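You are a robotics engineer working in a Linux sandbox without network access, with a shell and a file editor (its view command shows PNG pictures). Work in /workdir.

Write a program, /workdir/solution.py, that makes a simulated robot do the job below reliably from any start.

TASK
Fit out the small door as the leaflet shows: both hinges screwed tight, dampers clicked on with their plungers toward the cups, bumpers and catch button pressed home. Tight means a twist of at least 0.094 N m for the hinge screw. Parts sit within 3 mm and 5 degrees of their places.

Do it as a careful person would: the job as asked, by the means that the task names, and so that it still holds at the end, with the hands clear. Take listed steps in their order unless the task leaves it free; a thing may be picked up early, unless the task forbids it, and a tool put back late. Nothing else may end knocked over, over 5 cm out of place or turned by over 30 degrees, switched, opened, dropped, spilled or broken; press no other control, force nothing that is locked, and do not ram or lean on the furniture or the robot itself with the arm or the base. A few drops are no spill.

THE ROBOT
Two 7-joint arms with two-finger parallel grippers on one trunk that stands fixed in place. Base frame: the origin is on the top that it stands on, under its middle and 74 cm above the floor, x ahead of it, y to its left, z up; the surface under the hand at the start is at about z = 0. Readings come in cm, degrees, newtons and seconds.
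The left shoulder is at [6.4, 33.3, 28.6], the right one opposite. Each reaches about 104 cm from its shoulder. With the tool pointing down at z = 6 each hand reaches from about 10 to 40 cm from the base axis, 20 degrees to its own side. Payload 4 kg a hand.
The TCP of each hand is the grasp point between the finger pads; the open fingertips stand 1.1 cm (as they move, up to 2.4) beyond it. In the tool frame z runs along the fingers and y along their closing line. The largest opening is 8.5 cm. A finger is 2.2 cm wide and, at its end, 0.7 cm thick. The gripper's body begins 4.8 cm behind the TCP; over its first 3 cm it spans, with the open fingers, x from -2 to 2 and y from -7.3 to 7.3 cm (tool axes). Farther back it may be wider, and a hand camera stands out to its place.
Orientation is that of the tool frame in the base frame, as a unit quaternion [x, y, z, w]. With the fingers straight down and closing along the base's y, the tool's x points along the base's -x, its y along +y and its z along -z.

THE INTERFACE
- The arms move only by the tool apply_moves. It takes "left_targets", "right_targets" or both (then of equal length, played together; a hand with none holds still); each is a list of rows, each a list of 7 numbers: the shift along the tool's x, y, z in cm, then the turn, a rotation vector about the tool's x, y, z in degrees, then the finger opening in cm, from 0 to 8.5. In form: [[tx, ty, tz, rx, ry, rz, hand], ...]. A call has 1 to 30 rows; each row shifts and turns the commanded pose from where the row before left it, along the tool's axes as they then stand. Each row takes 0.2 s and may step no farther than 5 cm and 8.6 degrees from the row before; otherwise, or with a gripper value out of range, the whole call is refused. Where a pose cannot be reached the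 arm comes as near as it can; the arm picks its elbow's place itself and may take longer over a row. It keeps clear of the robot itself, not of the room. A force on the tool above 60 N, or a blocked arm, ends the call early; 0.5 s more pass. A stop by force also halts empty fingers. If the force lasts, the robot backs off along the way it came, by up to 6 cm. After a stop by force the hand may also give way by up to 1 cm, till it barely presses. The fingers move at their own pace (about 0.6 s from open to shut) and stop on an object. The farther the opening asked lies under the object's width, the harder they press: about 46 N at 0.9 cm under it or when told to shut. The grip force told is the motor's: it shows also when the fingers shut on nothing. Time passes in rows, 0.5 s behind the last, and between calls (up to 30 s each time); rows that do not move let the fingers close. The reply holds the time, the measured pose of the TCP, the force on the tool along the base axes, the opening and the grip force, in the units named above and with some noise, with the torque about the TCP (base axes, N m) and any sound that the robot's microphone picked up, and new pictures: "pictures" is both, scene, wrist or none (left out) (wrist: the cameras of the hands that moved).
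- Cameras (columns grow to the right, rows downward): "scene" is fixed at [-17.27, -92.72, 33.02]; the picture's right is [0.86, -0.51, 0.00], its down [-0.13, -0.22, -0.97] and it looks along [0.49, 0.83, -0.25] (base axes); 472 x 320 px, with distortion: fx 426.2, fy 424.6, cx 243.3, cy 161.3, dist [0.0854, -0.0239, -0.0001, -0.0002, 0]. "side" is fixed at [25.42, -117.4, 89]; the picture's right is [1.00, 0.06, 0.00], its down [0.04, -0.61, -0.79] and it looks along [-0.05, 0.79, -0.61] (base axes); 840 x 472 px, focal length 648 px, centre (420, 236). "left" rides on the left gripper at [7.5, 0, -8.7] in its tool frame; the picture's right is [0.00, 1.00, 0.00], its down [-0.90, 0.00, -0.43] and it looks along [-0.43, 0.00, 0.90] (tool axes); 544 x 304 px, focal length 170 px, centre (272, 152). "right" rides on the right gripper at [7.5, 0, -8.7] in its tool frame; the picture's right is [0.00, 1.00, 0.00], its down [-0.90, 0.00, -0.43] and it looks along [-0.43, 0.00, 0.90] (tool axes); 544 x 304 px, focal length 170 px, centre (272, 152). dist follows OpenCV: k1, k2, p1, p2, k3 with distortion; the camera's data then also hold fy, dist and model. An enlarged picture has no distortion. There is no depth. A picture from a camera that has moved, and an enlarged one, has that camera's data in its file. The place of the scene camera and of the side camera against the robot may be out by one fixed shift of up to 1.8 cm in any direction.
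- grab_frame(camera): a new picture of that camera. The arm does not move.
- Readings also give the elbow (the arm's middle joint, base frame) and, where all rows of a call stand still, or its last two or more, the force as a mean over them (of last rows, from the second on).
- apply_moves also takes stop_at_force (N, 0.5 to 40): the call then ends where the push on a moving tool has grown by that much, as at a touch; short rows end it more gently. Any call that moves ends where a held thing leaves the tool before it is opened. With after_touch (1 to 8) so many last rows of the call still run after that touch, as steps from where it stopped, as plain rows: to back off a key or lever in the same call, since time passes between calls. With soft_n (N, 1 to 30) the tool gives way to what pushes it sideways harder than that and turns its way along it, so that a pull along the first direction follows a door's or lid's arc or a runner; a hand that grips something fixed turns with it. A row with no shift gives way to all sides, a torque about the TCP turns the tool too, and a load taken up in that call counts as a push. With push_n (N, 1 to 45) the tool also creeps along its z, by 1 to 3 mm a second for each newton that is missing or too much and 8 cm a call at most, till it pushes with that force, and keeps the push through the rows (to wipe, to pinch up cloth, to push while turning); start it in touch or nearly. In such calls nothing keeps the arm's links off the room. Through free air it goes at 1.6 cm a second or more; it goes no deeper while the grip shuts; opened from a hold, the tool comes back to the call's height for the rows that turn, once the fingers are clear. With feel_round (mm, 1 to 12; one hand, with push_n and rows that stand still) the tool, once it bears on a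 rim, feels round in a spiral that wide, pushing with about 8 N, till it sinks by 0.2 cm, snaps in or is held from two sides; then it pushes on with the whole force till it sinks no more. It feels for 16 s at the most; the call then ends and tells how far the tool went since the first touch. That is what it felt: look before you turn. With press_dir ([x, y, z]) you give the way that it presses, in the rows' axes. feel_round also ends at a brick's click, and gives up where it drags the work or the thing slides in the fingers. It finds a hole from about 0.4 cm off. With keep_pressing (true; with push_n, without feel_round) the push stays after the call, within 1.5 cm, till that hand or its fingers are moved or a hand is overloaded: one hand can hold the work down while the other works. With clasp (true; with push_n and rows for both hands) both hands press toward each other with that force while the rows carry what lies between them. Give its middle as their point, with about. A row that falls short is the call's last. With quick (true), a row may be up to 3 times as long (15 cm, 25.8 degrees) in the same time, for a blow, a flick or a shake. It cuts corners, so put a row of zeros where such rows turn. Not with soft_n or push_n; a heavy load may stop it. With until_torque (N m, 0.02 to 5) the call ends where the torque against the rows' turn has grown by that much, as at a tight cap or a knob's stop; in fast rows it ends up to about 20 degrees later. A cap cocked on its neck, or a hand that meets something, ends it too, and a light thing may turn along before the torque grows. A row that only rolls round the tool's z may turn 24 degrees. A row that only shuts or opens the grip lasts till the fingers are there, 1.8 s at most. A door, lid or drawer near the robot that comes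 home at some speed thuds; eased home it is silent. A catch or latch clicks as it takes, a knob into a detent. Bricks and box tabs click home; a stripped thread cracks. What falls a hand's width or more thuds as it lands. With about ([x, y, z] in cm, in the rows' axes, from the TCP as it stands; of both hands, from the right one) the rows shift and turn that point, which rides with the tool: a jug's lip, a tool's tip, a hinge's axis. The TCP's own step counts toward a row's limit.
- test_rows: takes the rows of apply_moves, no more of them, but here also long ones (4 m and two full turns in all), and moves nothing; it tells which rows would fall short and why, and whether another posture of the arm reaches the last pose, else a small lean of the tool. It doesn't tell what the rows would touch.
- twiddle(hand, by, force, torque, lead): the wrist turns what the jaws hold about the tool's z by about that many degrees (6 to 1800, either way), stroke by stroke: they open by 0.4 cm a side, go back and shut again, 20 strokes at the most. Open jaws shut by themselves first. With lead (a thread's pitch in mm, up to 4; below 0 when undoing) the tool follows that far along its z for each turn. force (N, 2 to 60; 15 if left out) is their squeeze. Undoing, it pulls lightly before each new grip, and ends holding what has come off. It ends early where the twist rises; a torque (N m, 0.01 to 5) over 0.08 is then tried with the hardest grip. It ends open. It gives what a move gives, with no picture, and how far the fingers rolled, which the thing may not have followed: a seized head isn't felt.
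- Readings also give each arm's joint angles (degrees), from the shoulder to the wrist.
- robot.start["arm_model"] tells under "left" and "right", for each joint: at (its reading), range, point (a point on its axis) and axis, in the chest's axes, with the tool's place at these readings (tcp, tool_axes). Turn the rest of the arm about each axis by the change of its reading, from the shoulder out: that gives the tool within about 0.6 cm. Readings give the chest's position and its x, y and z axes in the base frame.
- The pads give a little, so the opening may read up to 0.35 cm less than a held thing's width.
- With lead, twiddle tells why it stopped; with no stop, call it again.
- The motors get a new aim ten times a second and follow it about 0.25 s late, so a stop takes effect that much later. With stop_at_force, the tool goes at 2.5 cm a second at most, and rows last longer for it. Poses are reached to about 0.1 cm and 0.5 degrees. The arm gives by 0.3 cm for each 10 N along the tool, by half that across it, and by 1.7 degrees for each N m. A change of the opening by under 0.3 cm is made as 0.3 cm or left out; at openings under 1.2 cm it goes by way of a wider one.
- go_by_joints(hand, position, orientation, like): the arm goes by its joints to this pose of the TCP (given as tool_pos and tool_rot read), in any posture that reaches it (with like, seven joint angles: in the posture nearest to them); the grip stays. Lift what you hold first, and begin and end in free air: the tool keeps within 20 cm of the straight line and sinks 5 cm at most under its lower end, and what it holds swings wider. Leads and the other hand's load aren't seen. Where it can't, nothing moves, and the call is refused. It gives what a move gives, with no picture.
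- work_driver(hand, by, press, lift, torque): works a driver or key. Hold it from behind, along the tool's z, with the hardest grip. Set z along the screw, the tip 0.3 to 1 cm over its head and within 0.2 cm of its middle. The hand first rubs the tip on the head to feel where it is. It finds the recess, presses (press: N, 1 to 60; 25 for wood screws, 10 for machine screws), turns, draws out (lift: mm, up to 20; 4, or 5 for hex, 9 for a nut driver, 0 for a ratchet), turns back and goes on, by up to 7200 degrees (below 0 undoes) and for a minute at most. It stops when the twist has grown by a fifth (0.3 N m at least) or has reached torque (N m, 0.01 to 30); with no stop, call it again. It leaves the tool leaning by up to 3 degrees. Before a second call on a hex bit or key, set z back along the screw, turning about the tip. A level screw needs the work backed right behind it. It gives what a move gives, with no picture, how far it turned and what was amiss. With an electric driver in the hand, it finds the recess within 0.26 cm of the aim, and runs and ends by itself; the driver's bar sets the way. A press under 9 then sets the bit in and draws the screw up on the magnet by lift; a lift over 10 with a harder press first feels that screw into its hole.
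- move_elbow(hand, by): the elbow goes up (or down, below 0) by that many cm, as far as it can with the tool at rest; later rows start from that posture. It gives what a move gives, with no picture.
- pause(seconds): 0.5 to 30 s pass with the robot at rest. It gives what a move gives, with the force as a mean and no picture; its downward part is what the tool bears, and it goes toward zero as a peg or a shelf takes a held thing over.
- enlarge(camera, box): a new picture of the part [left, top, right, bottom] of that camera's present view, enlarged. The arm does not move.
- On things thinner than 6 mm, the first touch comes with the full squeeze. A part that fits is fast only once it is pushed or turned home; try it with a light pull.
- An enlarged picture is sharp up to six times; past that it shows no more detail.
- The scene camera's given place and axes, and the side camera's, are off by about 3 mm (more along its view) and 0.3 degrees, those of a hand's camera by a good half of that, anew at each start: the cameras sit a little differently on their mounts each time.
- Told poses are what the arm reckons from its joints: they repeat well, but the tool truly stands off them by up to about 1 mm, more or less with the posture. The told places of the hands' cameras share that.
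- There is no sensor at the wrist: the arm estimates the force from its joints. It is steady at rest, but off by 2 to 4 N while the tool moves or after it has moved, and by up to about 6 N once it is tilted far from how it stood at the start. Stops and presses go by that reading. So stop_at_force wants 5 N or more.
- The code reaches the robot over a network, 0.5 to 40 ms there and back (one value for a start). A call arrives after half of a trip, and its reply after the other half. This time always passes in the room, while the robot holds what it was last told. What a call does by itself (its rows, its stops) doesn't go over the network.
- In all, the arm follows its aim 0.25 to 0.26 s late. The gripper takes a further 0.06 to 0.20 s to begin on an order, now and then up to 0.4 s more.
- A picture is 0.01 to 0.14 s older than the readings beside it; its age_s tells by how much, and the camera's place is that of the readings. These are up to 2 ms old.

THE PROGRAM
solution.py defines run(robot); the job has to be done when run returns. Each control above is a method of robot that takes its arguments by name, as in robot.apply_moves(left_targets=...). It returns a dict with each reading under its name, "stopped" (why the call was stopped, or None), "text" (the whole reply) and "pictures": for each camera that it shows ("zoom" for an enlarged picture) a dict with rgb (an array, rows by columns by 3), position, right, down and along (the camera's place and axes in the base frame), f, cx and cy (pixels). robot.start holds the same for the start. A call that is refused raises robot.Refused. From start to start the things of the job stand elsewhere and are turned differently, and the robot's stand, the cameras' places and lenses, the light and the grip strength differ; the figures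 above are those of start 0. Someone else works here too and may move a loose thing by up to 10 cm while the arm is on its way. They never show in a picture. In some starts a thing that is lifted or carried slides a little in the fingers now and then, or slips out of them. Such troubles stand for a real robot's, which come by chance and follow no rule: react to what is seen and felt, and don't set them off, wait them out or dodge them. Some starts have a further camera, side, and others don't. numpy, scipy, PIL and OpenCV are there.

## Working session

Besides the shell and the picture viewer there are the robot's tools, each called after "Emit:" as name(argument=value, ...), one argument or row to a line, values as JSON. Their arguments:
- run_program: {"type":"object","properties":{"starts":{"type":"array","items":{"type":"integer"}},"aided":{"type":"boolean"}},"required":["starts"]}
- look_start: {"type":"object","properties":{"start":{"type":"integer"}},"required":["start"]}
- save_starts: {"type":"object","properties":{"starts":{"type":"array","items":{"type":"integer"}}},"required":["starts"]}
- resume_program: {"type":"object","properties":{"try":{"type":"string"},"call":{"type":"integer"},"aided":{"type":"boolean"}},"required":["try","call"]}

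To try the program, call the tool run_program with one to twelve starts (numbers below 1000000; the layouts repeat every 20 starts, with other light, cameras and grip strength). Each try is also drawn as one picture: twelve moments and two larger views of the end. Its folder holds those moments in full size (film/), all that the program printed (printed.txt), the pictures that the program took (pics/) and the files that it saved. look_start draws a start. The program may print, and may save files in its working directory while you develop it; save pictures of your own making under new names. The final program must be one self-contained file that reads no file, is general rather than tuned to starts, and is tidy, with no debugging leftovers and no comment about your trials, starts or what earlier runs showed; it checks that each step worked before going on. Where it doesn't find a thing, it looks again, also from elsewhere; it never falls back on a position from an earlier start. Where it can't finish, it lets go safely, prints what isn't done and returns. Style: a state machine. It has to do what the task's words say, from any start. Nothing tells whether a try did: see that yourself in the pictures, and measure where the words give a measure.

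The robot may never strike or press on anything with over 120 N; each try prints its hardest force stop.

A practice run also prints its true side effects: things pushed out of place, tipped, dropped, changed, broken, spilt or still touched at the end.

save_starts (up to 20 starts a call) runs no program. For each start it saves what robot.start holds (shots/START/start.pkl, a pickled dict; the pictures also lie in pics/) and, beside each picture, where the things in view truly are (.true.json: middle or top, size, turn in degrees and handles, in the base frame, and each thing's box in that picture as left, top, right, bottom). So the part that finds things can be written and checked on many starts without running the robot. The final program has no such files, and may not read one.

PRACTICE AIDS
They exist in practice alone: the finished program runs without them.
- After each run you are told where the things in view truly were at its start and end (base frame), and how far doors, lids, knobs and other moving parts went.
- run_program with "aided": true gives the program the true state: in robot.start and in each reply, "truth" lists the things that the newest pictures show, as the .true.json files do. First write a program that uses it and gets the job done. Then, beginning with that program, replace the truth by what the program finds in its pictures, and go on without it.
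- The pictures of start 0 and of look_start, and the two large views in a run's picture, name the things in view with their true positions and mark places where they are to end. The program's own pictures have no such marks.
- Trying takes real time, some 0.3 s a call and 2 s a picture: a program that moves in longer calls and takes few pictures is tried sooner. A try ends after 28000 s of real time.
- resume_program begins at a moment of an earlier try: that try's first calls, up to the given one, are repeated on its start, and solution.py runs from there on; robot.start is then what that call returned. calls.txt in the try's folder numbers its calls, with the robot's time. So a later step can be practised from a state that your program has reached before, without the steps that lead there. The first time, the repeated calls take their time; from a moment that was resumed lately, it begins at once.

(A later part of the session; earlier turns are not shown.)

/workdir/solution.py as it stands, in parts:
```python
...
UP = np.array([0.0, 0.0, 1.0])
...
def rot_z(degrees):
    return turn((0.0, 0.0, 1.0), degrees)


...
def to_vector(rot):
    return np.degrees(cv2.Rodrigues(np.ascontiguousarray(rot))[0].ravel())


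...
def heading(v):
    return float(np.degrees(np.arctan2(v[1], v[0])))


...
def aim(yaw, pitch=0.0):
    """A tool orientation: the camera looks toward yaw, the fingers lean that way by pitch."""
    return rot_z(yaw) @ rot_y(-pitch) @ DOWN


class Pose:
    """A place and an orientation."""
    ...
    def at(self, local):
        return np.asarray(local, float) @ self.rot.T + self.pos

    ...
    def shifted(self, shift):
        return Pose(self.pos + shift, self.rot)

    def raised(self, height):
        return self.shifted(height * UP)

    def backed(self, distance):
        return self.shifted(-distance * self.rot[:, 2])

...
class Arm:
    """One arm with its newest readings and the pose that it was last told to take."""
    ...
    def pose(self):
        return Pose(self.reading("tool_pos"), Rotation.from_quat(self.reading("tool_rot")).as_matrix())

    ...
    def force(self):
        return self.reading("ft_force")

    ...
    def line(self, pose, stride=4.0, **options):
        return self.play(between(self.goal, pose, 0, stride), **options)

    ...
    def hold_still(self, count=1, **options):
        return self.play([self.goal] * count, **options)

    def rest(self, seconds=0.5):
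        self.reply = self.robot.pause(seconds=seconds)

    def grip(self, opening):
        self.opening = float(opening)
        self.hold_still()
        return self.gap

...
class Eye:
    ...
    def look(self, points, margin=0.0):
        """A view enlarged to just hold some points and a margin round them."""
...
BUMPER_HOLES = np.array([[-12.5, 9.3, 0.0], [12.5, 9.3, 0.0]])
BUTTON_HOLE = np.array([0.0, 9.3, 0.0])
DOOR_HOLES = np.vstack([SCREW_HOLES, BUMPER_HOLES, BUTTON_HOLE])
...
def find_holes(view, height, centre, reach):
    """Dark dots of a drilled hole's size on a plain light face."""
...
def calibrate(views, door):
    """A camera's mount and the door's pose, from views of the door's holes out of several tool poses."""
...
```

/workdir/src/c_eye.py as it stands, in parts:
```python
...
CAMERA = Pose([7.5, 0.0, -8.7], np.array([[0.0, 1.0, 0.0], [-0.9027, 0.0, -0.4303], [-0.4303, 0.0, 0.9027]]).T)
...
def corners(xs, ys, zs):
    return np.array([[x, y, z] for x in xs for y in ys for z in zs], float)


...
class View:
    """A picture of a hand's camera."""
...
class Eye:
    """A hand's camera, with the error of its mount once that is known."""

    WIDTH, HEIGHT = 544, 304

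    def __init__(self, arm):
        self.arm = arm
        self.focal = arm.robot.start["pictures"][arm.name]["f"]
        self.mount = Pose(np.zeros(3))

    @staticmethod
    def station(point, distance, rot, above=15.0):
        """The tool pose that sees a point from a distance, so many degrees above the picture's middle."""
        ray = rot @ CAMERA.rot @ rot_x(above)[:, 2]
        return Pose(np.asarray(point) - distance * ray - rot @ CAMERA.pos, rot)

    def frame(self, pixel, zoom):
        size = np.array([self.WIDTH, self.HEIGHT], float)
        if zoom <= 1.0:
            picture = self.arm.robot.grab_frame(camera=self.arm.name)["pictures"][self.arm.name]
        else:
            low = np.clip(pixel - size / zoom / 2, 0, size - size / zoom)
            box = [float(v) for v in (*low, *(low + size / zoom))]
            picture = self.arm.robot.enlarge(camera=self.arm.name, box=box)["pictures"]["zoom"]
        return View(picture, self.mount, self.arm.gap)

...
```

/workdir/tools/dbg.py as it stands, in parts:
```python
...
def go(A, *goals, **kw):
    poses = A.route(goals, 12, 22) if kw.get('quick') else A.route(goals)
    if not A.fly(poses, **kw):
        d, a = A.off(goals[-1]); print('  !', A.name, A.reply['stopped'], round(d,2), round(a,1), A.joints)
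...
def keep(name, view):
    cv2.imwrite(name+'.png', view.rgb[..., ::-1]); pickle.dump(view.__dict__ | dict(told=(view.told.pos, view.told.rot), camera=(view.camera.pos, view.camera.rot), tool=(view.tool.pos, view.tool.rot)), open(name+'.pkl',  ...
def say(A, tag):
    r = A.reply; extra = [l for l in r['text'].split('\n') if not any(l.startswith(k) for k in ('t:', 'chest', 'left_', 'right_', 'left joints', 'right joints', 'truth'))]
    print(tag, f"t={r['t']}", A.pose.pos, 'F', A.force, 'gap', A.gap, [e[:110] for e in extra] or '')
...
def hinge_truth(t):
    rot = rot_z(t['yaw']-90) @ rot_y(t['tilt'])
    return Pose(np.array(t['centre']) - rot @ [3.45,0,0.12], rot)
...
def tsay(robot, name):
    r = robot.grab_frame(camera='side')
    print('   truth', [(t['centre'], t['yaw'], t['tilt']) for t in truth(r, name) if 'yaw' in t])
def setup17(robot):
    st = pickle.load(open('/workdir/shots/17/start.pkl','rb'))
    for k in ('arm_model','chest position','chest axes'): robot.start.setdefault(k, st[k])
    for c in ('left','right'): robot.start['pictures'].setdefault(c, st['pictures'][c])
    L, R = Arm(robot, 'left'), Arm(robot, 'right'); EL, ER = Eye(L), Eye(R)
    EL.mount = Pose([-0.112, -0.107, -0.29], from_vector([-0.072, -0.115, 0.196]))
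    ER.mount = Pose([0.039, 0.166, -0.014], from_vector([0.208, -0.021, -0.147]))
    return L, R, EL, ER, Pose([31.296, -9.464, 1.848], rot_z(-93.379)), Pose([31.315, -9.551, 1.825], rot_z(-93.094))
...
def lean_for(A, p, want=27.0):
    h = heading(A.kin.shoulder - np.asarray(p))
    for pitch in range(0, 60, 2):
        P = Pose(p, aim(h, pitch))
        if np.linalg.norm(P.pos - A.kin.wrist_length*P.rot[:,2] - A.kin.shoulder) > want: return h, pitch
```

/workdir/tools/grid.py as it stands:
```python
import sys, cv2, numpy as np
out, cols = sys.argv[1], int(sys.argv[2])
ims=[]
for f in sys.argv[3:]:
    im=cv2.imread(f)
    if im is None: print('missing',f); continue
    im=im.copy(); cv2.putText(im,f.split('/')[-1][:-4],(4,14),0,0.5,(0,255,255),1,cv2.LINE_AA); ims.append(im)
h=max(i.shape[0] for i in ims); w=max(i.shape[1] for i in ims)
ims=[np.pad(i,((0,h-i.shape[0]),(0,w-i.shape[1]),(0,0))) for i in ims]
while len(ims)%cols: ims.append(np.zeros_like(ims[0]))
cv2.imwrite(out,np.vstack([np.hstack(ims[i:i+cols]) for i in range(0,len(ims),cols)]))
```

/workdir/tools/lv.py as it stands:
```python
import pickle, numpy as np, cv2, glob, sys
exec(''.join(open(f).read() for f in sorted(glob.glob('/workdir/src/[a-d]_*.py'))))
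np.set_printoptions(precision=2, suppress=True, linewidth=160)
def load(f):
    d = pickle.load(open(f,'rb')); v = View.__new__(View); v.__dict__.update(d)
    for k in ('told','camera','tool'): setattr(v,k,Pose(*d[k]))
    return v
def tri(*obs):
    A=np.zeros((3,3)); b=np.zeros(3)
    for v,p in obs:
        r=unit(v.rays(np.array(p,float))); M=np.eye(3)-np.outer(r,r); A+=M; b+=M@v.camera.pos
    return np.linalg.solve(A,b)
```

Emit:
resume_program(
  try="012_start17",
  call=102,
  aided=true,
)

```text
start 17: the program ran to its end; ended at 300 s after 116 calls; force stops 0; side effects: none; picture: runs/013_start17/film.png
truly, at the start (base frame, cm): small door middle [31.3, -9.5, 1.0], turned -93.0 degrees; soft-close hinge middle [36.6, 25.3, 2.4], turned -101.0 degrees; soft-close hinge middle [35.0, 17.0, 2.4], turned -101.0 degrees; clip-on damper middle [26.7, 27.1, 3.7], turned -101.0 degrees; clip-on damper middle [25.2, 18.9, 3.7], turned -101.0 degrees; hinge screw middle [16.7, -34.5, 0.3], turned -96.0 degrees; hinge screw middle [23.3, -37.3, 2.3], turned -91.0 degrees; hinge screw middle [23.2, -41.3, 2.3], turned -91.0 degrees; hinge screw middle [23.7, -51.5, 0.3], turned -149.0 degrees; push-in bumper middle [27.2, -29.9, 0.6], turned 97.0 degrees; push-in bumper middle [28.5, -39.3, 2.3], turned -91.0 degrees; catch button middle [28.5, -44.3, 2.3], turned -91.0 degrees; electric cross screwdriver middle [42.7, -35.7, 15.9], turned -86.0 degrees; cross screwdriver middle [43.4, -44.2, 10.1], turned -86.0 degrees; way bar (green end pushed in: it drives in; red: o middle [42.2, -35.7, 10.8], slid to 0.5 (shut -0.5, open 0.5); electric cross screwdriver shaft middle [42.8, -35.6, 5.5], turned to 0.0 degrees (shut 0.0, open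 360.0)
truly, at the end (base frame, cm): small door middle [31.3, -9.5, 1.0], turned -93.0 degrees; soft-close hinge middle [20.2, -0.3, 2.1], turned -94.0 degrees; soft-close hinge middle [19.2, -17.3, 2.2], turned -92.0 degrees; clip-on damper middle [26.7, 27.1, 3.7], turned -101.0 degrees; clip-on damper middle [18.4, -17.3, 4.0], turned -94.0 degrees; hinge screw middle [16.7, -34.5, 0.3], turned -96.0 degrees; hinge screw middle [23.7, -51.5, 0.3], turned -149.0 degrees; push-in bumper middle [27.2, -29.9, 0.6], turned 97.0 degrees; push-in bumper middle [39.6, -22.1, 2.3], turned -127.0 degrees; catch button middle [40.4, -9.8, 2.4], turned -104.0 degrees; hinge board middle [32.2, 21.8, 1.7], turned -101.0 degrees; electric cross screwdriver middle [42.6, -35.6, 15.9], turned -86.0 degrees; door leaflet middle [60.6, -6.8, 13.3], turned -93.0 degrees; way bar (green end pushed in: it drives in; red: o middle [42.2, -35.6, 10.8], slid to 0.5 (shut -0.5, open 0.5); electric cross screwdriver shaft middle [42.8, -35.6, 5.5], turned to -4147.8 degrees (shut 0.0, open 360.0); cross screwdriver middle [43.4, -44.2, 10.1], turned -86.0 degrees
truly, parts that move: way bar (green end pushed in: it drives in; red: o slides from -5 (shut) to 5 (open) mm: 5 at the start, 5 to 5 on the way, 5 at the end; electric cross screwdriver shaft turns from 0 (shut) to 360 (open) degrees: 0 at the start, -4147.8 to 0 on the way, -4147.8 at the end
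, 'tilt': 0, 'foot_top_z': [0.0, 1.9]}
[0 1 4 5 6]
[31.25 -9.51  1.85] -93.59379088310916
gripped t=194.4 [24.47 18.94  6.25] F [ 0.  -0.9  0.1] gap 2.19 
lifted t=196.1 [24.49 19.02  9.21] F [ 0.  -2.5 -1.4] gap 2.19 
    1.0 [0.05 0.   1.01] [-0.9  0.4  1.3] 
    0.8 [ 0.02 -0.09  0.92] [-1.3 -0.5  2.9] 
    0.6 [ 0.05 -0.12  0.88] [-1.6 -0.4  6.2] 
    0.4 [ 0.05 -0.16  0.83] [-1.2 -0.8  7.7] 
    0.2 [-0.07 -0.14  0.4 ] [-1.9 -2.6  5.4] 
    0.0 [-0.05 -0.15  0.39] [-1.9 -0.6  8.6] 
    -0.2 [-0.04 -0.15  0.38] [-2.2  0.7 12.3] 
    -0.4 [-0.05 -0.15  0.38] [-2.4  2.  16.1] 
    -0.6 [-0.05 -0.16  0.37] [-2.5  3.3 19.8] 
    -0.8 [-0.1  -0.14  0.27] [-4.1  7.3 38.8] 
pressed t=222.8 [ 17.65 -17.32   6.52] F [-4.1  7.3 38.8] gap 2.19 ['heard: snap']
   truth [([26.7, 27.1, 3.7], -101.0, 0), ([18.4, -17.3, 4.0], -94.0, 0)]
   truth [([20.2, -0.3, 2.1], -94.0, 3), ([19.2, -17.3, 2.2], -92.0, 0)]
164.33414277570625 6
lifted t=237.2 [ 28.68 -39.39   7.58] F [-0.3 -0.9 -1.5] gap 1.2 
    0.1 [-0.03 -0.02  0.24] [ 0.2 -0.7 -0.1] 
    0.0 [-0.03 -0.01  0.13] [ 0.  -0.6  0.3] 
    -0.1 [-0.01 -0.01  0.13] [-0.4 -1.2  2.7] 
    -0.2 [-0.01 -0.01  0.13] [-1.2 -1.2  5.3] 
    -0.3 [-0.01 -0.01  0.13] [-1.7 -1.5  7.9] 
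   truth [([27.2, -29.9, 0.6], 97.0, 90), ([40.5, -21.8, 2.5], -6.0, 90)]
    0.8 [ 0.   -0.    0.81] [-1.3 -1.4  1.3] 
    0.6 [0.03 0.01 0.7 ] [-1.4 -1.2  1.6] 
    0.4 [0.04 0.01 0.46] [-1.7 -1.5  1.6] 
    0.2 [0.01 0.01 0.23] [-1.3 -1.2  1.9] 
    0.0 [-0.01 -0.01  0.  ] [-0.4 -1.5  1.8] 
    -0.2 [ 0.06 -0.   -0.04] [-0.9 -1.9  6.3] 
    -0.4 [ 0.05  0.06 -0.02] [-1.6 -2.3 10.4] 
    -0.6 [ 0.07  0.01 -0.04] [-2.1 -2.6 15.4] 
    -0.8 [ 0.07  0.01 -0.04] [-3.1 -3.  20.4] 
    -1.0 [ 0.07  0.01 -0.04] [-4.  -3.2 25.4] 
    -1.2 [ 0.08  0.01 -0.04] [-9.8 -6.8 54.9] 
   truth [([27.2, -29.9, 0.6], 97.0, 90), ([39.9, -21.9, 2.4], -102.0, 66)]
153.31284825226965 2
lifted t=274.6 [ 28.58 -44.32   7.46] F [ 0.8 -0.5 -1.5] gap 1.8 
    0.1 [-0.03  0.06  0.1 ] [-1.5 -0.7  0. ] 
    0.0 [0.   0.06 0.08] [-1.  -0.3  2.2] 
    -0.1 [0.   0.06 0.08] [-1.6 -0.9  4.9] 
    -0.2 [0.   0.06 0.08] [-2.1 -1.1  7.4] 
   truth [([40.5, -9.7, 2.4], -98.0, 39)]
    0.8 [ 0.01 -0.    1.01] [-1.  -1.9  4.9] 
    0.6 [ 0.06 -0.    1.  ] [-1.1 -2.8  9.6] 
    0.4 [0.1  0.01 0.96] [-1.6 -2.5 13.7] 
    0.2 [0.15 0.02 0.96] [-1.7 -2.7 15.9] 
    0.0 [ 0.22 -0.    0.94] [-1.6 -3.6 22.2] 
    -0.2 [0.29 0.06 0.93] [-2.4 -8.4 45.6] 
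   truth [([40.4, -9.8, 2.4], -104.0, 37)]
```

```bash
cd /workdir; head -14 runs/013_start17/printed.txt | cut -c1-200; python tools/grid.py view/a.png 3 runs/013_start17/{d_over,d_in,d_free,push_over,push_in,push_free,catch_over,catch_in,catch_free,leaf,leafz,door}.png
```

```text
[0.33 0.11 0.22] [ 1.1 -1.1 -7.3]
[0.26 0.14 0.11] [ 0.7 -1.6 -6. ]
[ 0.23  0.1  -0.01] [ 0.6 -1.2 -4.2]
[0.24 0.05 0.  ] [ 0.8 -1.6 -4.6]
[ 0.4 -1.7 -4.1]
   truth [([31.3, -9.6, 1.0], -93.0, 0)]
[ 0.1 -1.4 -4. ]
   truth [([31.3, -9.6, 1.0], -93.0, 0)]
[-0.4 -1.3 -3.8]
   truth [([31.3, -9.6, 1.0], -93.0, 0)]
back t=163.5 [ 42.75 -35.56  20.39] F [-0.9 -1.3 -3. ] gap 4.2 
   truth [([42.6, -35.6, 15.9], -86.0, 1)]
{'name': 'small door', 'centre': [31.3, -9.6, 1.0], 'size': [30.0, 22.6, 1.9], 'yaw': -93.0, 'tilt': 0, 'foot_top_z': [0.0, 1.9]}
[0 1 4 5 6]
```

View /workdir/view/a.png

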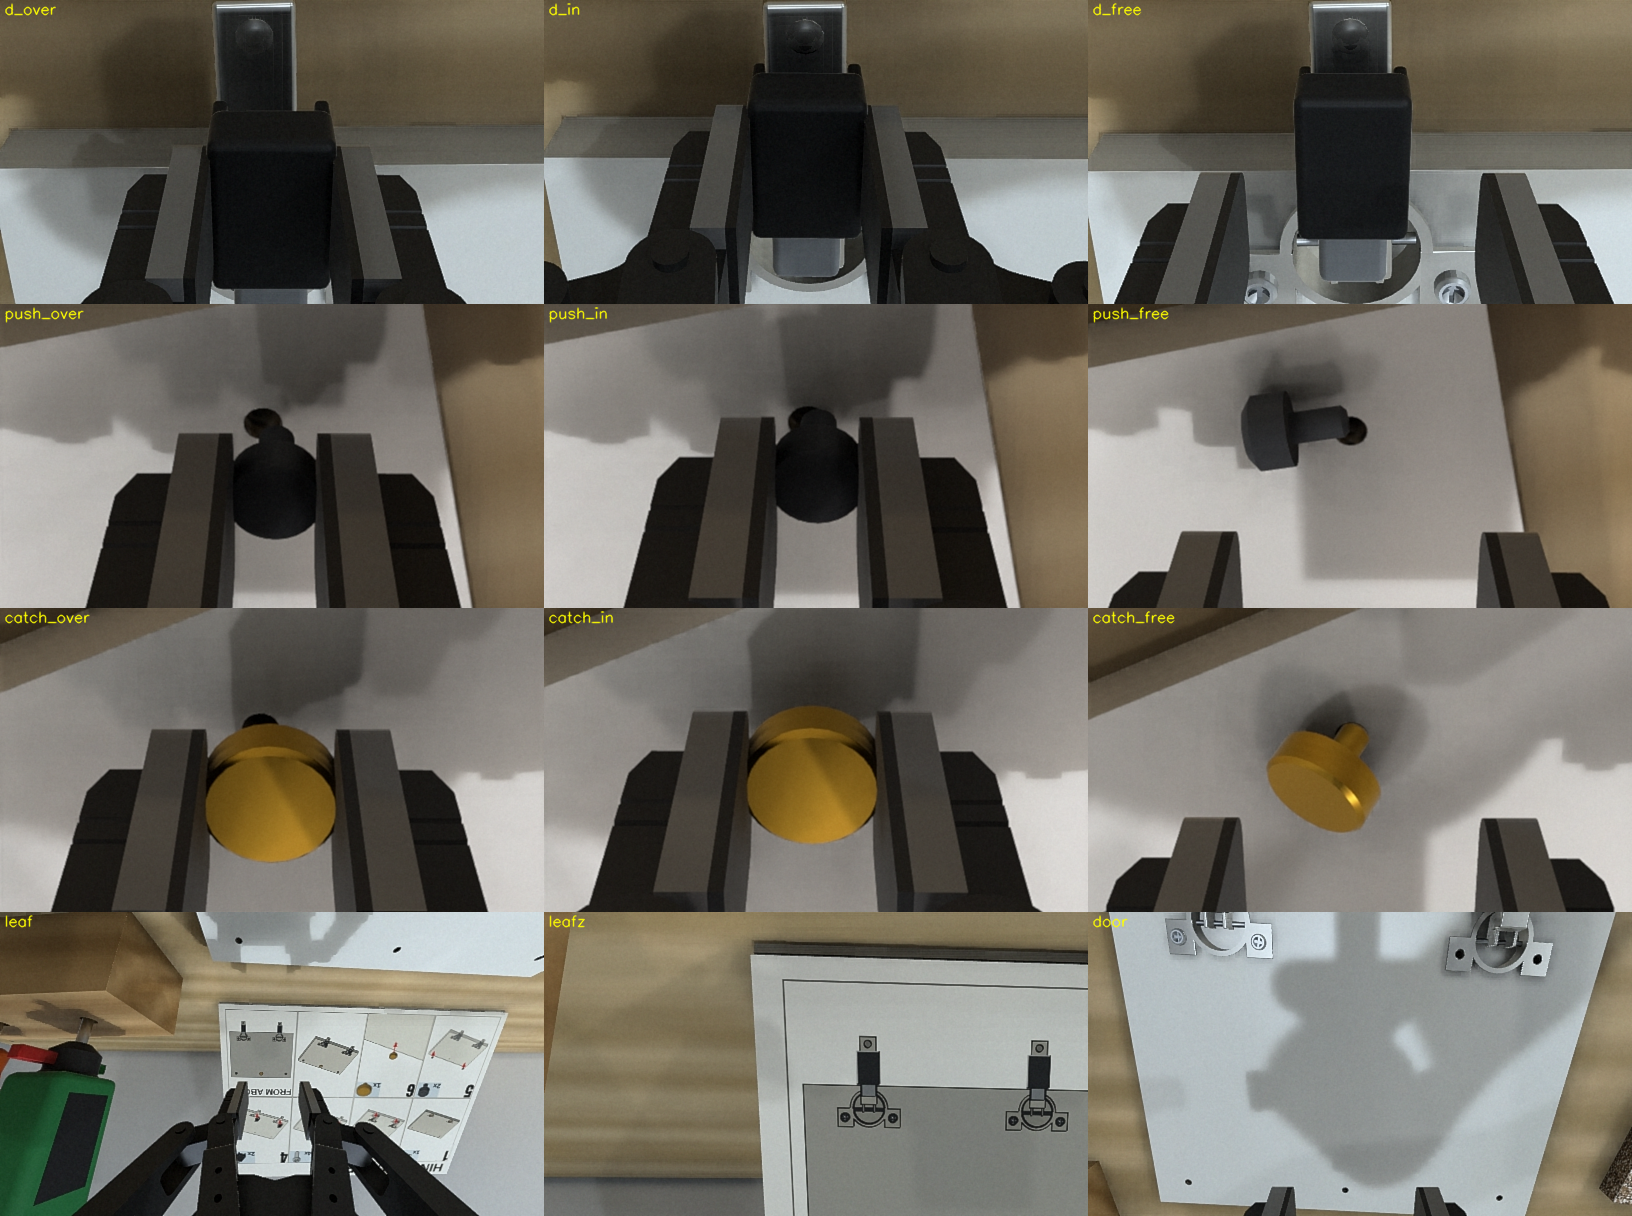

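```bash
cd /workdir; python - <<'E'
import cv2
im=cv2.imread('runs/013_start17/leafz.png')[115:235,270:540]
cv2.imwrite('view/a.png',cv2.resize(im,None,fx=5,fy=5,interpolation=cv2.INTER_CUBIC))
E
```

```text
(no output)
```

View /workdir/view/a.png

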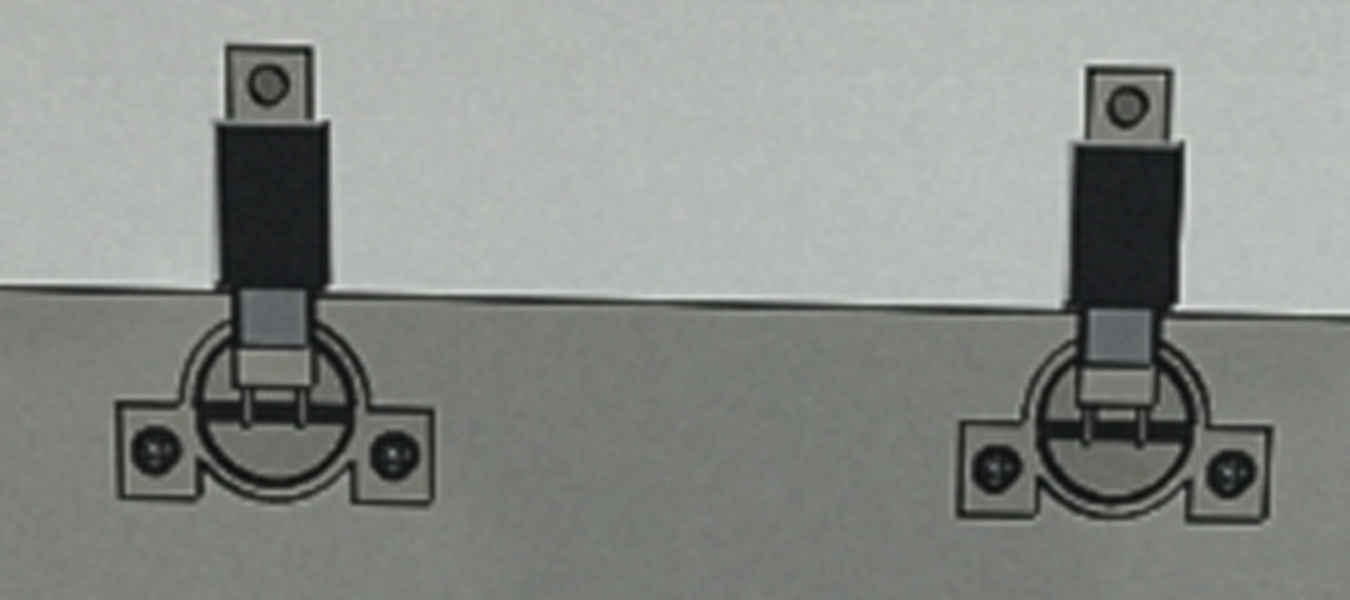

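```bash
cd /workdir; cat >> tools/dbg.py <<'E'

def steps(A, Q, dzs, limit):
    for dz in dzs:
        A.line(Q.raised(dz), stride=0.1); snd = [l for l in A.reply['text'].split('\n') if l.startswith('heard')]
        print('   ', round(dz,2), A.pose.pos-Q.pos, A.force, snd or '')
        if A.force[2] > limit or snd: break
E
cat > tools/e9.py <<'E'

def run(robot):
    L, R, EL, ER, dl, dr = setup17(robot)
    go(L, L.goal.raised(3), Pose([35,25,30], aim(0)), quick=True)
    for name, s, loc, head in (('push', [28.5,-39.3,2.3], BUMPER_HOLES[1], 0.7), ('catch', [28.5,-44.3,2.3], BUTTON_HOLE, 0.6)):
        s = np.array(s); h, pitch = lean_for(R, s+[0,0,2.5]); print(h, pitch); hole = dr.at(loc)
        rot = aim(h, pitch); top = np.array([s[0], s[1], 2.4+head]); grip = np.array([0,0,2.4-0.5])
        P = Pose(top - rot@grip, rot); R.opening = 3.0
        go(R, P.raised(25), P.backed(3), quick=True); go(R, P); R.grip(0.0); R.line(P.raised(2.5), stride=0.5); say(R,'lifted')
        Q = Pose(hole+[0,0,head+0.9]-rot@grip, rot)
        go(R, P.raised(25), Q.raised(25), Q.raised(3), quick=True); go(R, Q.raised(1.8)); R.rest(); v = ER.look(hole+[0,0,0.8], 1.5); keep(f'{name}_over', v)
        hs = find_holes(v, hole[2], hole, 2.0); print('hole', hs, hole)
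        if len(hs): Q = Q.shifted(hs[0]-hole)
        if name == 'push':
            go(R, Q.raised(0.4)); steps(R, Q, np.arange(0.1,-1.0,-0.1), 6)
        else:
            go(R, Q.raised(0.15).shifted([0.15,0.1,0])); R.hold_still(3, push_n=10, feel_round=3, press_dir=list(map(float,rot.T@-UP))); say(R,'felt'); print(R.reply['text'][-400:]); print(R.pose.pos-Q.pos)
        keep(f'{name}_in', ER.look(hole+[0,0,0.8], 1.5))
        R.line(R.goal.raised(0.15)); R.grip(3); R.line(R.goal.raised(3)); R.rest(); keep(f'{name}_free', ER.look(hole+[0,0,0.8], 1.5)); tsay(robot,name)
        R.grip(0); Q = Pose(hole+[0,0,head+2.4], aim(h)); go(R, Q.raised(1.3))
        steps(R, Q, np.arange(0.8,-1.0,-0.1), 40)
        R.line(R.goal.raised(3)); tsay(robot,name); R.opening = 3.0
        go(R, R.goal.raised(22), quick=True)
    # hands near each other
    M = np.array([30, 0, 16.0])
    ra, rb = aim(90, 45), aim(-90, 45)
    A = Pose(M - ra@[1.1,0,2.1], ra); B = Pose(M - rb@[0,0,2.7], rb)
    R.opening = 0.0; L.opening = 2.0
    go(R, A.backed(8), A); go(L, B.backed(15))
    for d in (8,4,2,1,0.5,0):
        go(L, B.backed(d)); say(L, f'near {d}')
    keep('hand_l', EL.look(M, 3)); keep('hand_r', ER.look(M, 3))
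E
cat src/[a-d]_*.py tools/dbg.py tools/e9.py > solution.py
```

```text
(no output)
```

Emit:
run_program(
  starts=[17],
  aided=true,
)

```text
start 17: the program ran to its end; ended at 95 s after 89 calls; force stops 0; side effects: none; picture: runs/014_start17/film.png
truly, at the start (base frame, cm): small door middle [31.3, -9.5, 1.0], turned -93.0 degrees; soft-close hinge middle [36.6, 25.3, 2.4], turned -101.0 degrees; soft-close hinge middle [35.0, 17.0, 2.4], turned -101.0 degrees; clip-on damper middle [26.7, 27.1, 3.7], turned -101.0 degrees; clip-on damper middle [25.2, 18.9, 3.7], turned -101.0 degrees; hinge screw middle [16.7, -34.5, 0.3], turned -96.0 degrees; hinge screw middle [23.3, -37.3, 2.3], turned -91.0 degrees; hinge screw middle [23.2, -41.3, 2.3], turned -91.0 degrees; hinge screw middle [23.7, -51.5, 0.3], turned -149.0 degrees; push-in bumper middle [27.2, -29.9, 0.6], turned 97.0 degrees; push-in bumper middle [28.5, -39.3, 2.3], turned -91.0 degrees; catch button middle [28.5, -44.3, 2.3], turned -91.0 degrees; electric cross screwdriver middle [42.7, -35.7, 15.9], turned -86.0 degrees; cross screwdriver middle [43.4, -44.2, 10.1], turned -86.0 degrees; way bar (green end pushed in: it drives in; red: o middle [42.2, -35.7, 10.8], slid to 0.5 (shut -0.5, open 0.5); electric cross screwdriver shaft middle [42.8, -35.6, 5.5], turned to 0.0 degrees (shut 0.0, open 360.0)
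truly, at the end (base frame, cm): small door middle [31.2, -9.4, 1.0], turned -93.0 degrees; soft-close hinge middle [36.6, 25.3, 2.4], turned -101.0 degrees; soft-close hinge middle [35.0, 17.0, 2.4], turned -101.0 degrees; clip-on damper middle [26.7, 27.1, 3.7], turned -101.0 degrees; clip-on damper middle [25.2, 18.9, 3.7], turned -101.0 degrees; hinge screw middle [16.7, -34.5, 0.3], turned -96.0 degrees; hinge screw middle [23.3, -37.2, 2.3], turned -90.0 degrees; hinge screw middle [23.3, -41.2, 2.3], turned -90.0 degrees; hinge screw middle [23.7, -51.5, 0.3], turned -149.0 degrees; push-in bumper middle [27.2, -29.9, 0.6], turned -177.0 degrees; push-in bumper middle [39.9, -22.3, 1.8], turned -80.0 degrees; catch button middle [40.5, -9.9, 1.8], turned -87.0 degrees; hinge board middle [32.2, 21.8, 1.7], turned -101.0 degrees; door leaflet middle [60.6, -6.8, 13.3], turned -93.0 degrees; electric cross screwdriver middle [42.7, -35.7, 15.9], turned -86.0 degrees; way bar (green end pushed in: it drives in; red: o middle [42.2, -35.7, 10.8], slid to 0.5 (shut -0.5, open 0.5)
truly, parts that move: way bar (green end pushed in: it drives in; red: o slides from -5 (shut) to 5 (open) mm: 5 at the start, 5 to 5 on the way, 5 at the end; electric cross screwdriver shaft turns from 0 (shut) to 360 (open) degrees: 0 at the start, 0 to 0 on the way, 0 at the end
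   0.29] [-0.6 -0.5  0.8] 
    0.2 [-0.1   0.01  0.2 ] [-1.1 -0.3  1.3] 
    0.1 [-0.09  0.01  0.19] [-1.2 -0.6  3.3] 
    0.0 [-0.07  0.02  0.17] [-1.8 -0.9  6. ] 
    -0.1 [-0.06  0.02  0.17] [-2.5 -1.   8.6] 
    -0.2 [-0.06  0.03  0.16] [-3.  -1.2 11.2] 
    -0.3 [-0.06  0.03  0.16] [-2.9 -1.1 11.3] 
    -0.4 [-0.06  0.03  0.15] [-3.6 -1.3 13.7] 
    -0.5 [-0.02  0.    0.12] [-4.  -1.5 16.2] 
    -0.6 [-0.03 -0.03  0.04] [-4.8 -2.1 17.2] ['heard: snap']
   truth [([27.2, -29.9, 0.6], 97.0, 90), ([39.9, -22.5, 1.8], -80.0, 0)]
153.31284825226965 2
lifted t=44.0 [ 28.56 -44.33   7.43] F [-0.9 -0.8 -1.8] gap 1.8 
hole [[ 40.59 -10.07   1.82]] [ 40.6  -10.05   1.82]
felt t=57.1 [40.51 -9.8   4.46] F [ 0.7 -1.2  1.6] gap 1.8 ['the right tool went since the first touch: [-0.31, 0.2, -0.84]', 'stopped in row 3 (right hand): it sank and bears again, or is held from two sides; the commanded pose is now t']
.5, -28.8]
right_elbow: [22.39, -11.02, 60.51]
right joints allow a turn about the tool's z of: [180.0, -290.0]
the right tool went since the first touch: [-0.31, 0.2, -0.84]
chest position: [-0.0, 0.01, 28.57]
chest axes: [[1.0, 0.0, 0.0], [0.0, 1.0, 0.0], [0.0, 0.0, 1.0]]
stopped in row 3 (right hand): it sank and bears again, or is held from two sides; the commanded pose is now the measured one
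[-0.14  0.3  -0.76]
   truth [([40.5, -9.8, 1.9], -86.0, 0)]
    0.8 [-0.   -0.01  0.84] [ 0.3 -0.7 -0.1] 
    0.7 [-0.    0.01  0.71] [-0.6 -0.6  0.2] 
    0.6 [-0.   -0.01  0.62] [-0.4 -1.  -0.1] 
    0.5 [-0.01 -0.01  0.54] [0.  0.  0.1] 
    0.4 [ 0.01 -0.02  0.39] [ 0.5 -0.7 -0.1] 
    0.3 [-0.01  0.    0.29] [ 0.6 -0.3  0.9] 
    0.2 [-0.   -0.02  0.21] [0.  0.  1.4] 
    0.1 [ 0.02 -0.02  0.21] [-0.2 -0.1  3.7] 
    0.0 [ 0.03 -0.01  0.19] [-0.8 -0.6  6.3] 
    -0.1 [ 0.04 -0.01  0.19] [-0.6 -0.5  6.1] 
    -0.2 [ 0.04 -0.01  0.19] [-1.3 -0.9  8.5] 
    -0.3 [ 0.03 -0.01  0.18] [-0.7 -2.3 10.6] 
    -0.4 [ 0.04 -0.01  0.17] [-2.2 -1.8 13.2] 
    -0.5 [ 0.04 -0.01  0.17] [-1.7 -3.  15.2] 
    -0.6 [-0.   -0.04  0.06] [-3.1 -2.7 16.1] ['heard: snap']
   truth [([40.5, -9.9, 1.8], -87.0, 0)]
near 8 t=91.4 [29.98  7.6  23.62] F [-1.1  0.7 -0.1] gap 1.95 
near 4 t=92.1 [30.    4.8  20.73] F [-0.5 -0.7  0.5] gap 1.95 
near 2 t=92.8 [30.03  3.28 19.27] F [-1.   0.1  0. ] gap 1.95 
near 1 t=93.5 [30.03  2.78 18.7 ] F [0.  5.3 3.7] gap 1.95 
near 0.5 t=94.2 [30.09  2.54 18.51] F [-0.4  9.6  7.4] gap 1.95 
near 0 t=95.0 [30.08  2.33 18.25] F [-1.5 14.  11.5] gap 2.01
```

```bash
cd /workdir; head -18 runs/014_start17/printed.txt | cut -c1-200; python tools/grid.py view/a.png 3 runs/014_start17/{push_over,push_in,push_free,catch_over,catch_in,catch_free,hand_l,hand_r}.png
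```

```text
164.33414277570625 6
lifted t=9.4 [ 28.67 -39.36   7.53] F [ 0.1 -1.5 -2. ] gap 1.2 
hole [[ 39.89 -22.55   1.82]] [ 39.93 -22.53   1.82]
    0.1 [-0.03  0.05  0.15] [-0.7 -1.4  1. ] 
    0.0 [-0.05  0.04  0.09] [-1.4 -0.8  1.3] 
    -0.1 [-0.05  0.03  0.09] [-2.7 -0.1  3.9] 
    -0.2 [-0.06  0.04  0.09] [-2.4 -1.2  6.2] 
   truth [([27.2, -29.9, 0.6], 97.0, 90), ([39.9, -22.5, 1.9], -80.0, 0)]
    0.8 [-0.04 -0.02  0.82] [-0.7 -1.4 -0.1] 
    0.7 [-0.05 -0.01  0.71] [-0.9 -1.2  0.2] 
    0.6 [-0.04 -0.04  0.62] [-0.4 -0.9  0.6] 
    0.5 [-0.05 -0.02  0.53] [-0.8 -0.8  0.9] 
    0.4 [-0.06 -0.03  0.41] [-0.8 -0.7  0.7] 
    0.3 [-0.07  0.    0.29] [-0.6 -0.5  0.8] 
    0.2 [-0.1   0.01  0.2 ] [-1.1 -0.3  1.3] 
    0.1 [-0.09  0.01  0.19] [-1.2 -0.6  3.3] 
    0.0 [-0.07  0.02  0.17] [-1.8 -0.9  6. ] 
    -0.1 [-0.06  0.02  0.17] [-2.5 -1.   8.6] 
```

View /workdir/view/a.png

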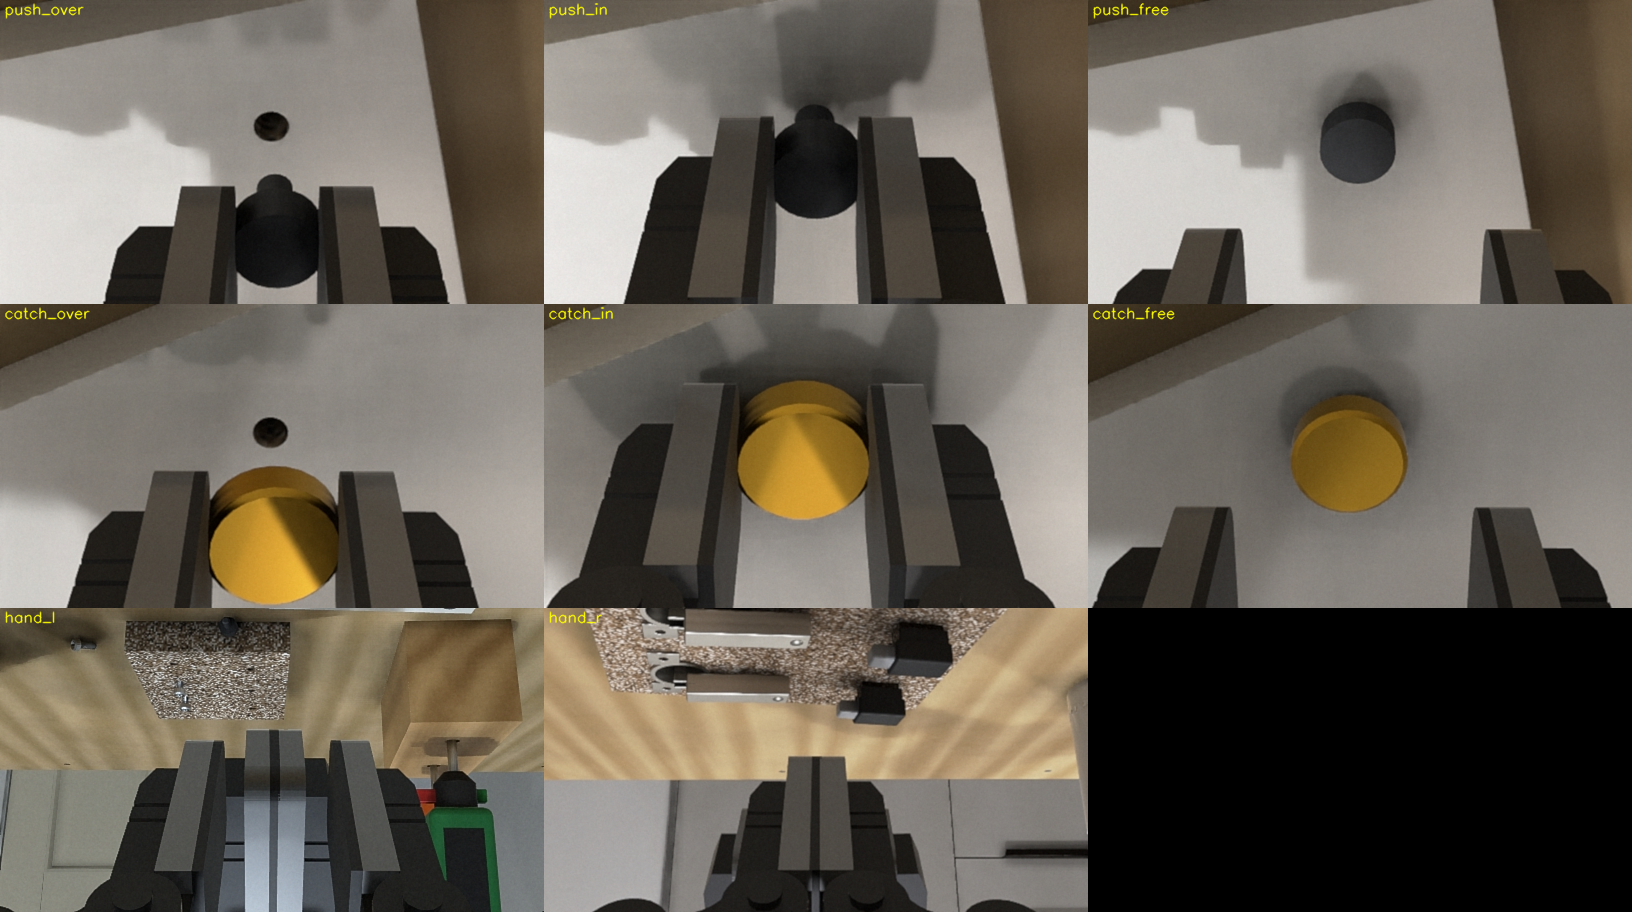

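```bash
cd /workdir; python - <<'E'
import cv2, numpy as np
ims=[cv2.resize(cv2.imread(f'shots/{n}/pics/000_right.png'),(408,228),interpolation=cv2.INTER_AREA) for n in range(20)]
for n,i in enumerate(ims): cv2.putText(i,str(n),(4,14),0,0.5,(0,255,255),1)
cv2.imwrite('view/a.png',np.vstack([np.hstack(ims[i:i+4]) for i in range(0,20,4)]))
E
```

```text
(no output)
```

View /workdir/view/a.png

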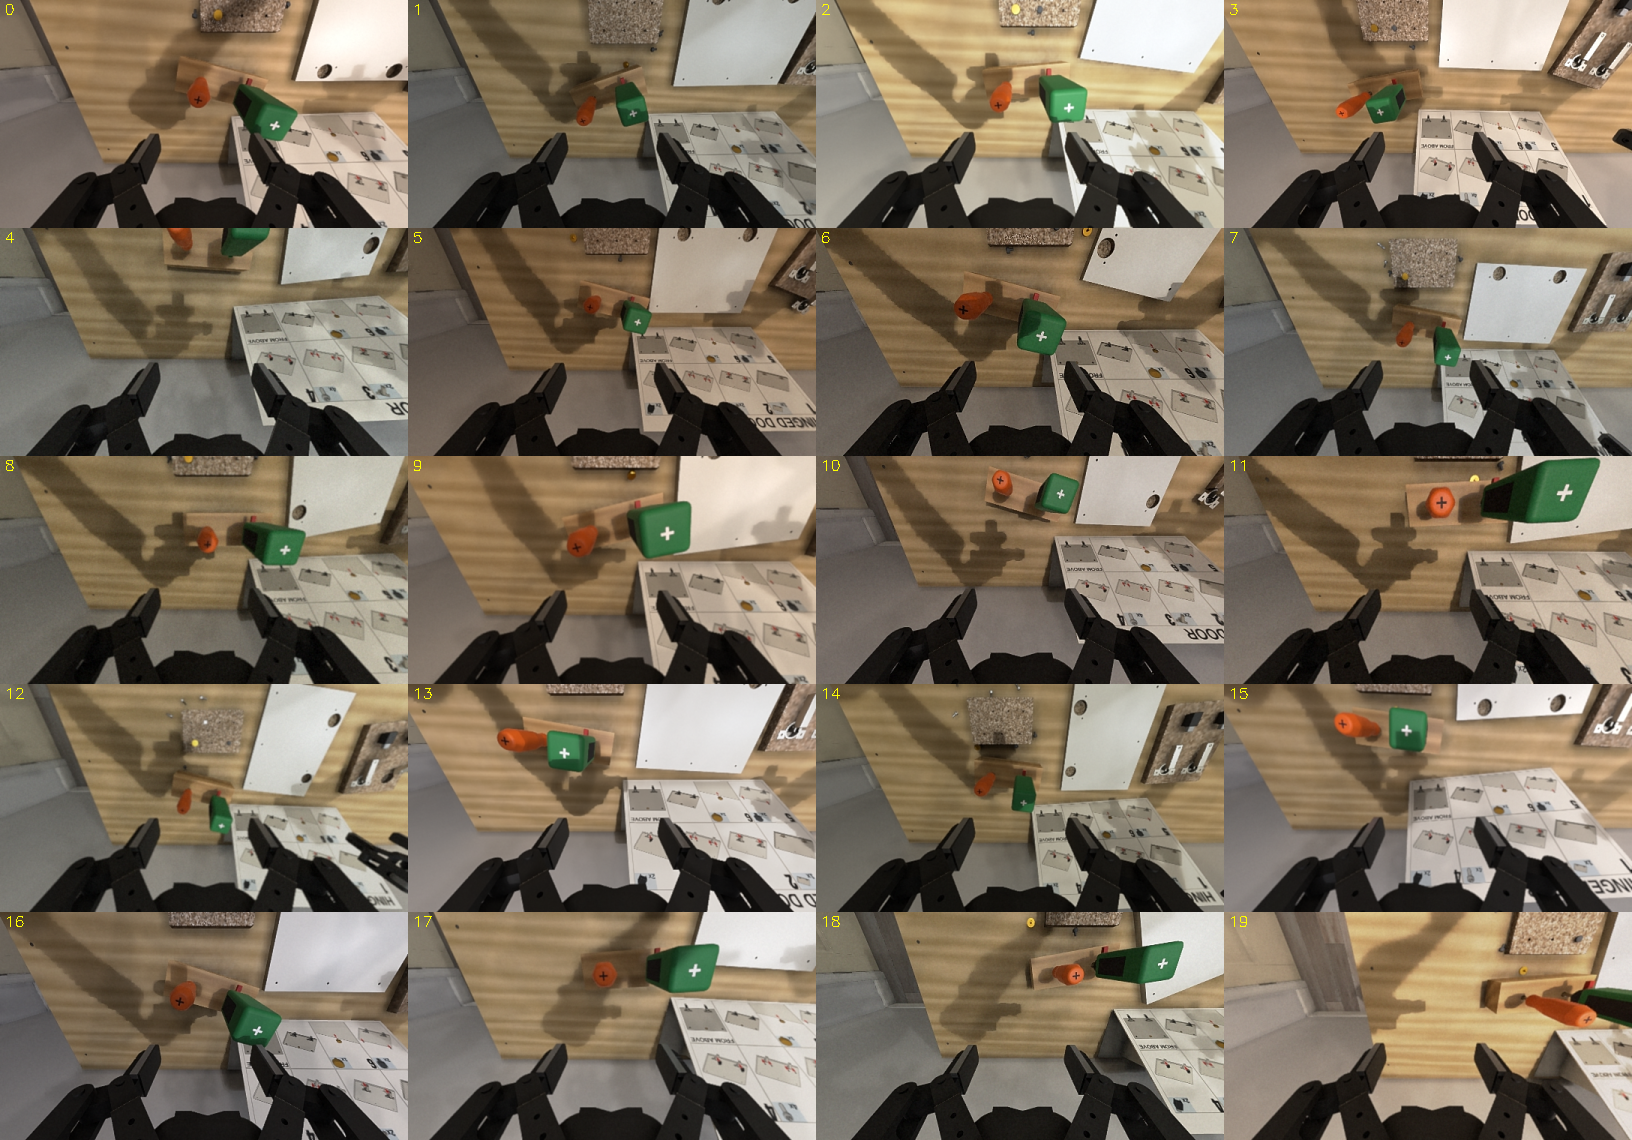

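```bash
cd /workdir; df -h . | tail -1; python - <<'E'
import pickle, numpy as np
s=pickle.load(open('shots/17/start.pkl','rb')); print(s['arm_model']['left']['range'], np.round(s['arm_model']['left']['point'],1).tolist())
s=open('src/c_eye.py').read()
i=s.index("    def frame(self, pixel, zoom):")
s=s[:i]+'''    def look(self, points, margin=0.0, density=0.0):
        """A view enlarged to hold some points and a margin; it is pieced together where it takes
        several pictures to give so many pixels to a cm."""
        local = (self.arm.pose @ CAMERA @ self.mount).local(np.atleast_2d(points))
        depth = np.maximum(local[:, 2:], 1.0)
        pixels = self.SIZE / 2 + self.focal * local[:, :2] / depth
        low = np.clip((pixels - self.focal * margin / depth).min(0), 0, self.SIZE - 2)
        high = np.clip((pixels + self.focal * margin / depth).max(0), low + 1, self.SIZE)
        zoom = np.clip(max(np.min(self.SIZE / (high - low)), density * np.median(depth) / self.focal), 1.01, 6.0)
        tiles = np.clip(np.ceil((high - low) * zoom / self.SIZE - 0.1), 1, np.floor(zoom)).astype(int)
        tile = self.SIZE / zoom
        low = np.clip((low + high - tiles * tile) / 2, 0, self.SIZE - tiles * tile)
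        first, rows = None, []
        for row in range(tiles[1]):
            rows.append([])
            for column in range(tiles[0]):
                corner = low + tile * (column, row)
                box = [float(v) for v in (*corner, *np.minimum(corner + tile, self.SIZE))]
                picture = self.arm.robot.enlarge(camera=self.arm.name, box=box)["pictures"]["zoom"]
                first = first or picture
                scale = first["f"] / picture["f"]
                shift = [first[k] - scale * picture[k] for k in ("cx", "cy")] - self.SIZE * (column, row)
                warp = np.column_stack([scale * np.eye(2), shift])
                rows[-1].append(cv2.warpAffine(picture["rgb"], warp, (544, 304), borderMode=cv2.BORDER_REPLICATE))
        return View({**first, "rgb": np.vstack([np.hstack(row) for row in rows])}, self.mount, self.arm.gap)
'''
s=s.replace("    WIDTH, HEIGHT = 544, 304\n","    SIZE = np.array([544.0, 304.0])\n")
open('src/c_eye.py','w').write(s)
s=open('tools/dbg.py').read()
s=s.replace("pickle.dump(view.__dict__ | dict(told","pickle.dump({k: v for k, v in view.__dict__.items() if k in ('f','centre','gap')} | dict(told")
open('tools/dbg.py','w').write(s)
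s=open('tools/lv.py').read()
s=s.replace("    return v\ndef tri","    if not hasattr(v,'rgb'): v.rgb = cv2.imread(f[:-4]+'.png')[...,::-1].copy()\n    return v\ndef tri").replace("[a-d]_","[a-g]_")
open('tools/lv.py','w').write(s)
E
cat > tools/e10.py <<'E'

def run(robot):
    L, R = Arm(robot, 'left'), Arm(robot, 'right'); EL, ER = Eye(L), Eye(R)
    T = []
    def note():
        for c in robot.start['pictures']:
            for t in robot.grab_frame(camera=c).get('truth', []):
                if not any(o['name']==t['name'] and o.get('centre')==t.get('centre') for o in T): T.append(t)
    def up(A, z=32): return Pose(np.r_[A.goal.pos[:2], max(z, A.goal.pos[2])], A.goal.rot)
    def zone(x0,x1,y0,y1): return corners((x0,x1),(y0,y1),(1,))
    go(R, up(R), Pose([27,-44,30], aim(180)), quick=True)
    go(L, up(L), Pose([29,28,30], aim(180)), quick=True)
    R.rest(); keep('R2', ER.look(zone(6,46,-58,-22), 0, 17)); keep('L2', EL.look(zone(14,50,8,46), 0, 17))
    note()
    go(R, Pose([22,-40,30], aim(-90)), quick=True); R.rest(); keep('R3', ER.look(zone(6,46,-56,-20), 0, 17))
    go(R, Pose([27,-22,30], aim(180)), quick=True); R.rest(); keep('R1', ER.look(zone(6,46,-42,-6), 0, 17))
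    go(R, Pose([27,-48,32], aim(180)), quick=True)
    go(L, Pose([32,-2,36], aim(-90,-8)), quick=True); L.rest(); keep('L1', EL.look(zone(6,64,-28,24), 0, 10))
    note()
    d = [t for t in T if t['name']=='small door'][0]; door = Pose([*d['centre'][:2], 1.9], rot_z(d['yaw']))
    out = dict(truth=T, focal=(EL.focal, ER.focal))
    for A, E, tag in ((L, EL, 'cL'), (R, ER, 'cR')):
        views = []; base = heading(door.pos - A.kin.shoulder)
        for k, (dy, pitch) in enumerate([(60, 0), (140, -25), (220, 20), (300, -10)]):
            P = E.station(door.pos, 38, aim(base + dy, pitch), 16)
            go(A, P, quick=True); A.rest(); views.append(E.look(door.at(DOOR_HOLES), 1.0, 13)); keep(f'{tag}{k}', views[-1])
        try:
            E.mount, dd, rms = calibrate(views, door); out[A.name] = (E.mount.pos, E.mount.rot, dd.pos, dd.yaw, rms); print(tag, E.mount.pos, to_vector(E.mount.rot), dd.pos, round(dd.yaw,2), round(rms,3))
        except Failed as e: print(e)
        if A is L:
            go(L, Pose([30,25,30], aim(180)), quick=True)
            for k, t in enumerate(t for t in T if t['name'].startswith('soft')):
                h = hinge_truth(t); P = Pose(h.at([3.6,0,2.73])+[0,0,9], aim(h.yaw)); L.opening = 3.5
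                go(L, P.raised(6), P, quick=True); L.rest(); keep(f'h{k}', EL.look(h.at([[-1,0,0],[8,0,1],[0,3,0],[0,-3,0]]), 1.5))
            go(L, L.goal.raised(8), Pose([27,40,32], aim(180)), quick=True)
    go(R, Pose([34,-30,30], aim(180)), quick=True); R.rest(); keep('R4', ER.look(corners((32,48),(-48,-18),(0,22)), 0, 0))
    pickle.dump(out, open('out.pkl','wb'))
E
cat src/[a-d]_*.py tools/dbg.py tools/e10.py > solution.py
```

```text
/dev/vda        252G  1.7G   80G   2% /
[[-175.0, 175.0], [-126.0, 126.0], [-175.0, 175.0], [2.0, 145.0], [-175.0, 175.0], [-117.0, 117.0], [-175.0, 175.0]] [[6.0, 33.0, -12.8], [6.4, 33.4, 0.0], [12.3, 29.1, 19.7], [17.4, 23.9, 39.5], [30.6, 9.3, 32.7], [37.6, 2.1, 29.2], [37.6, 2.1, 12.5]]
```

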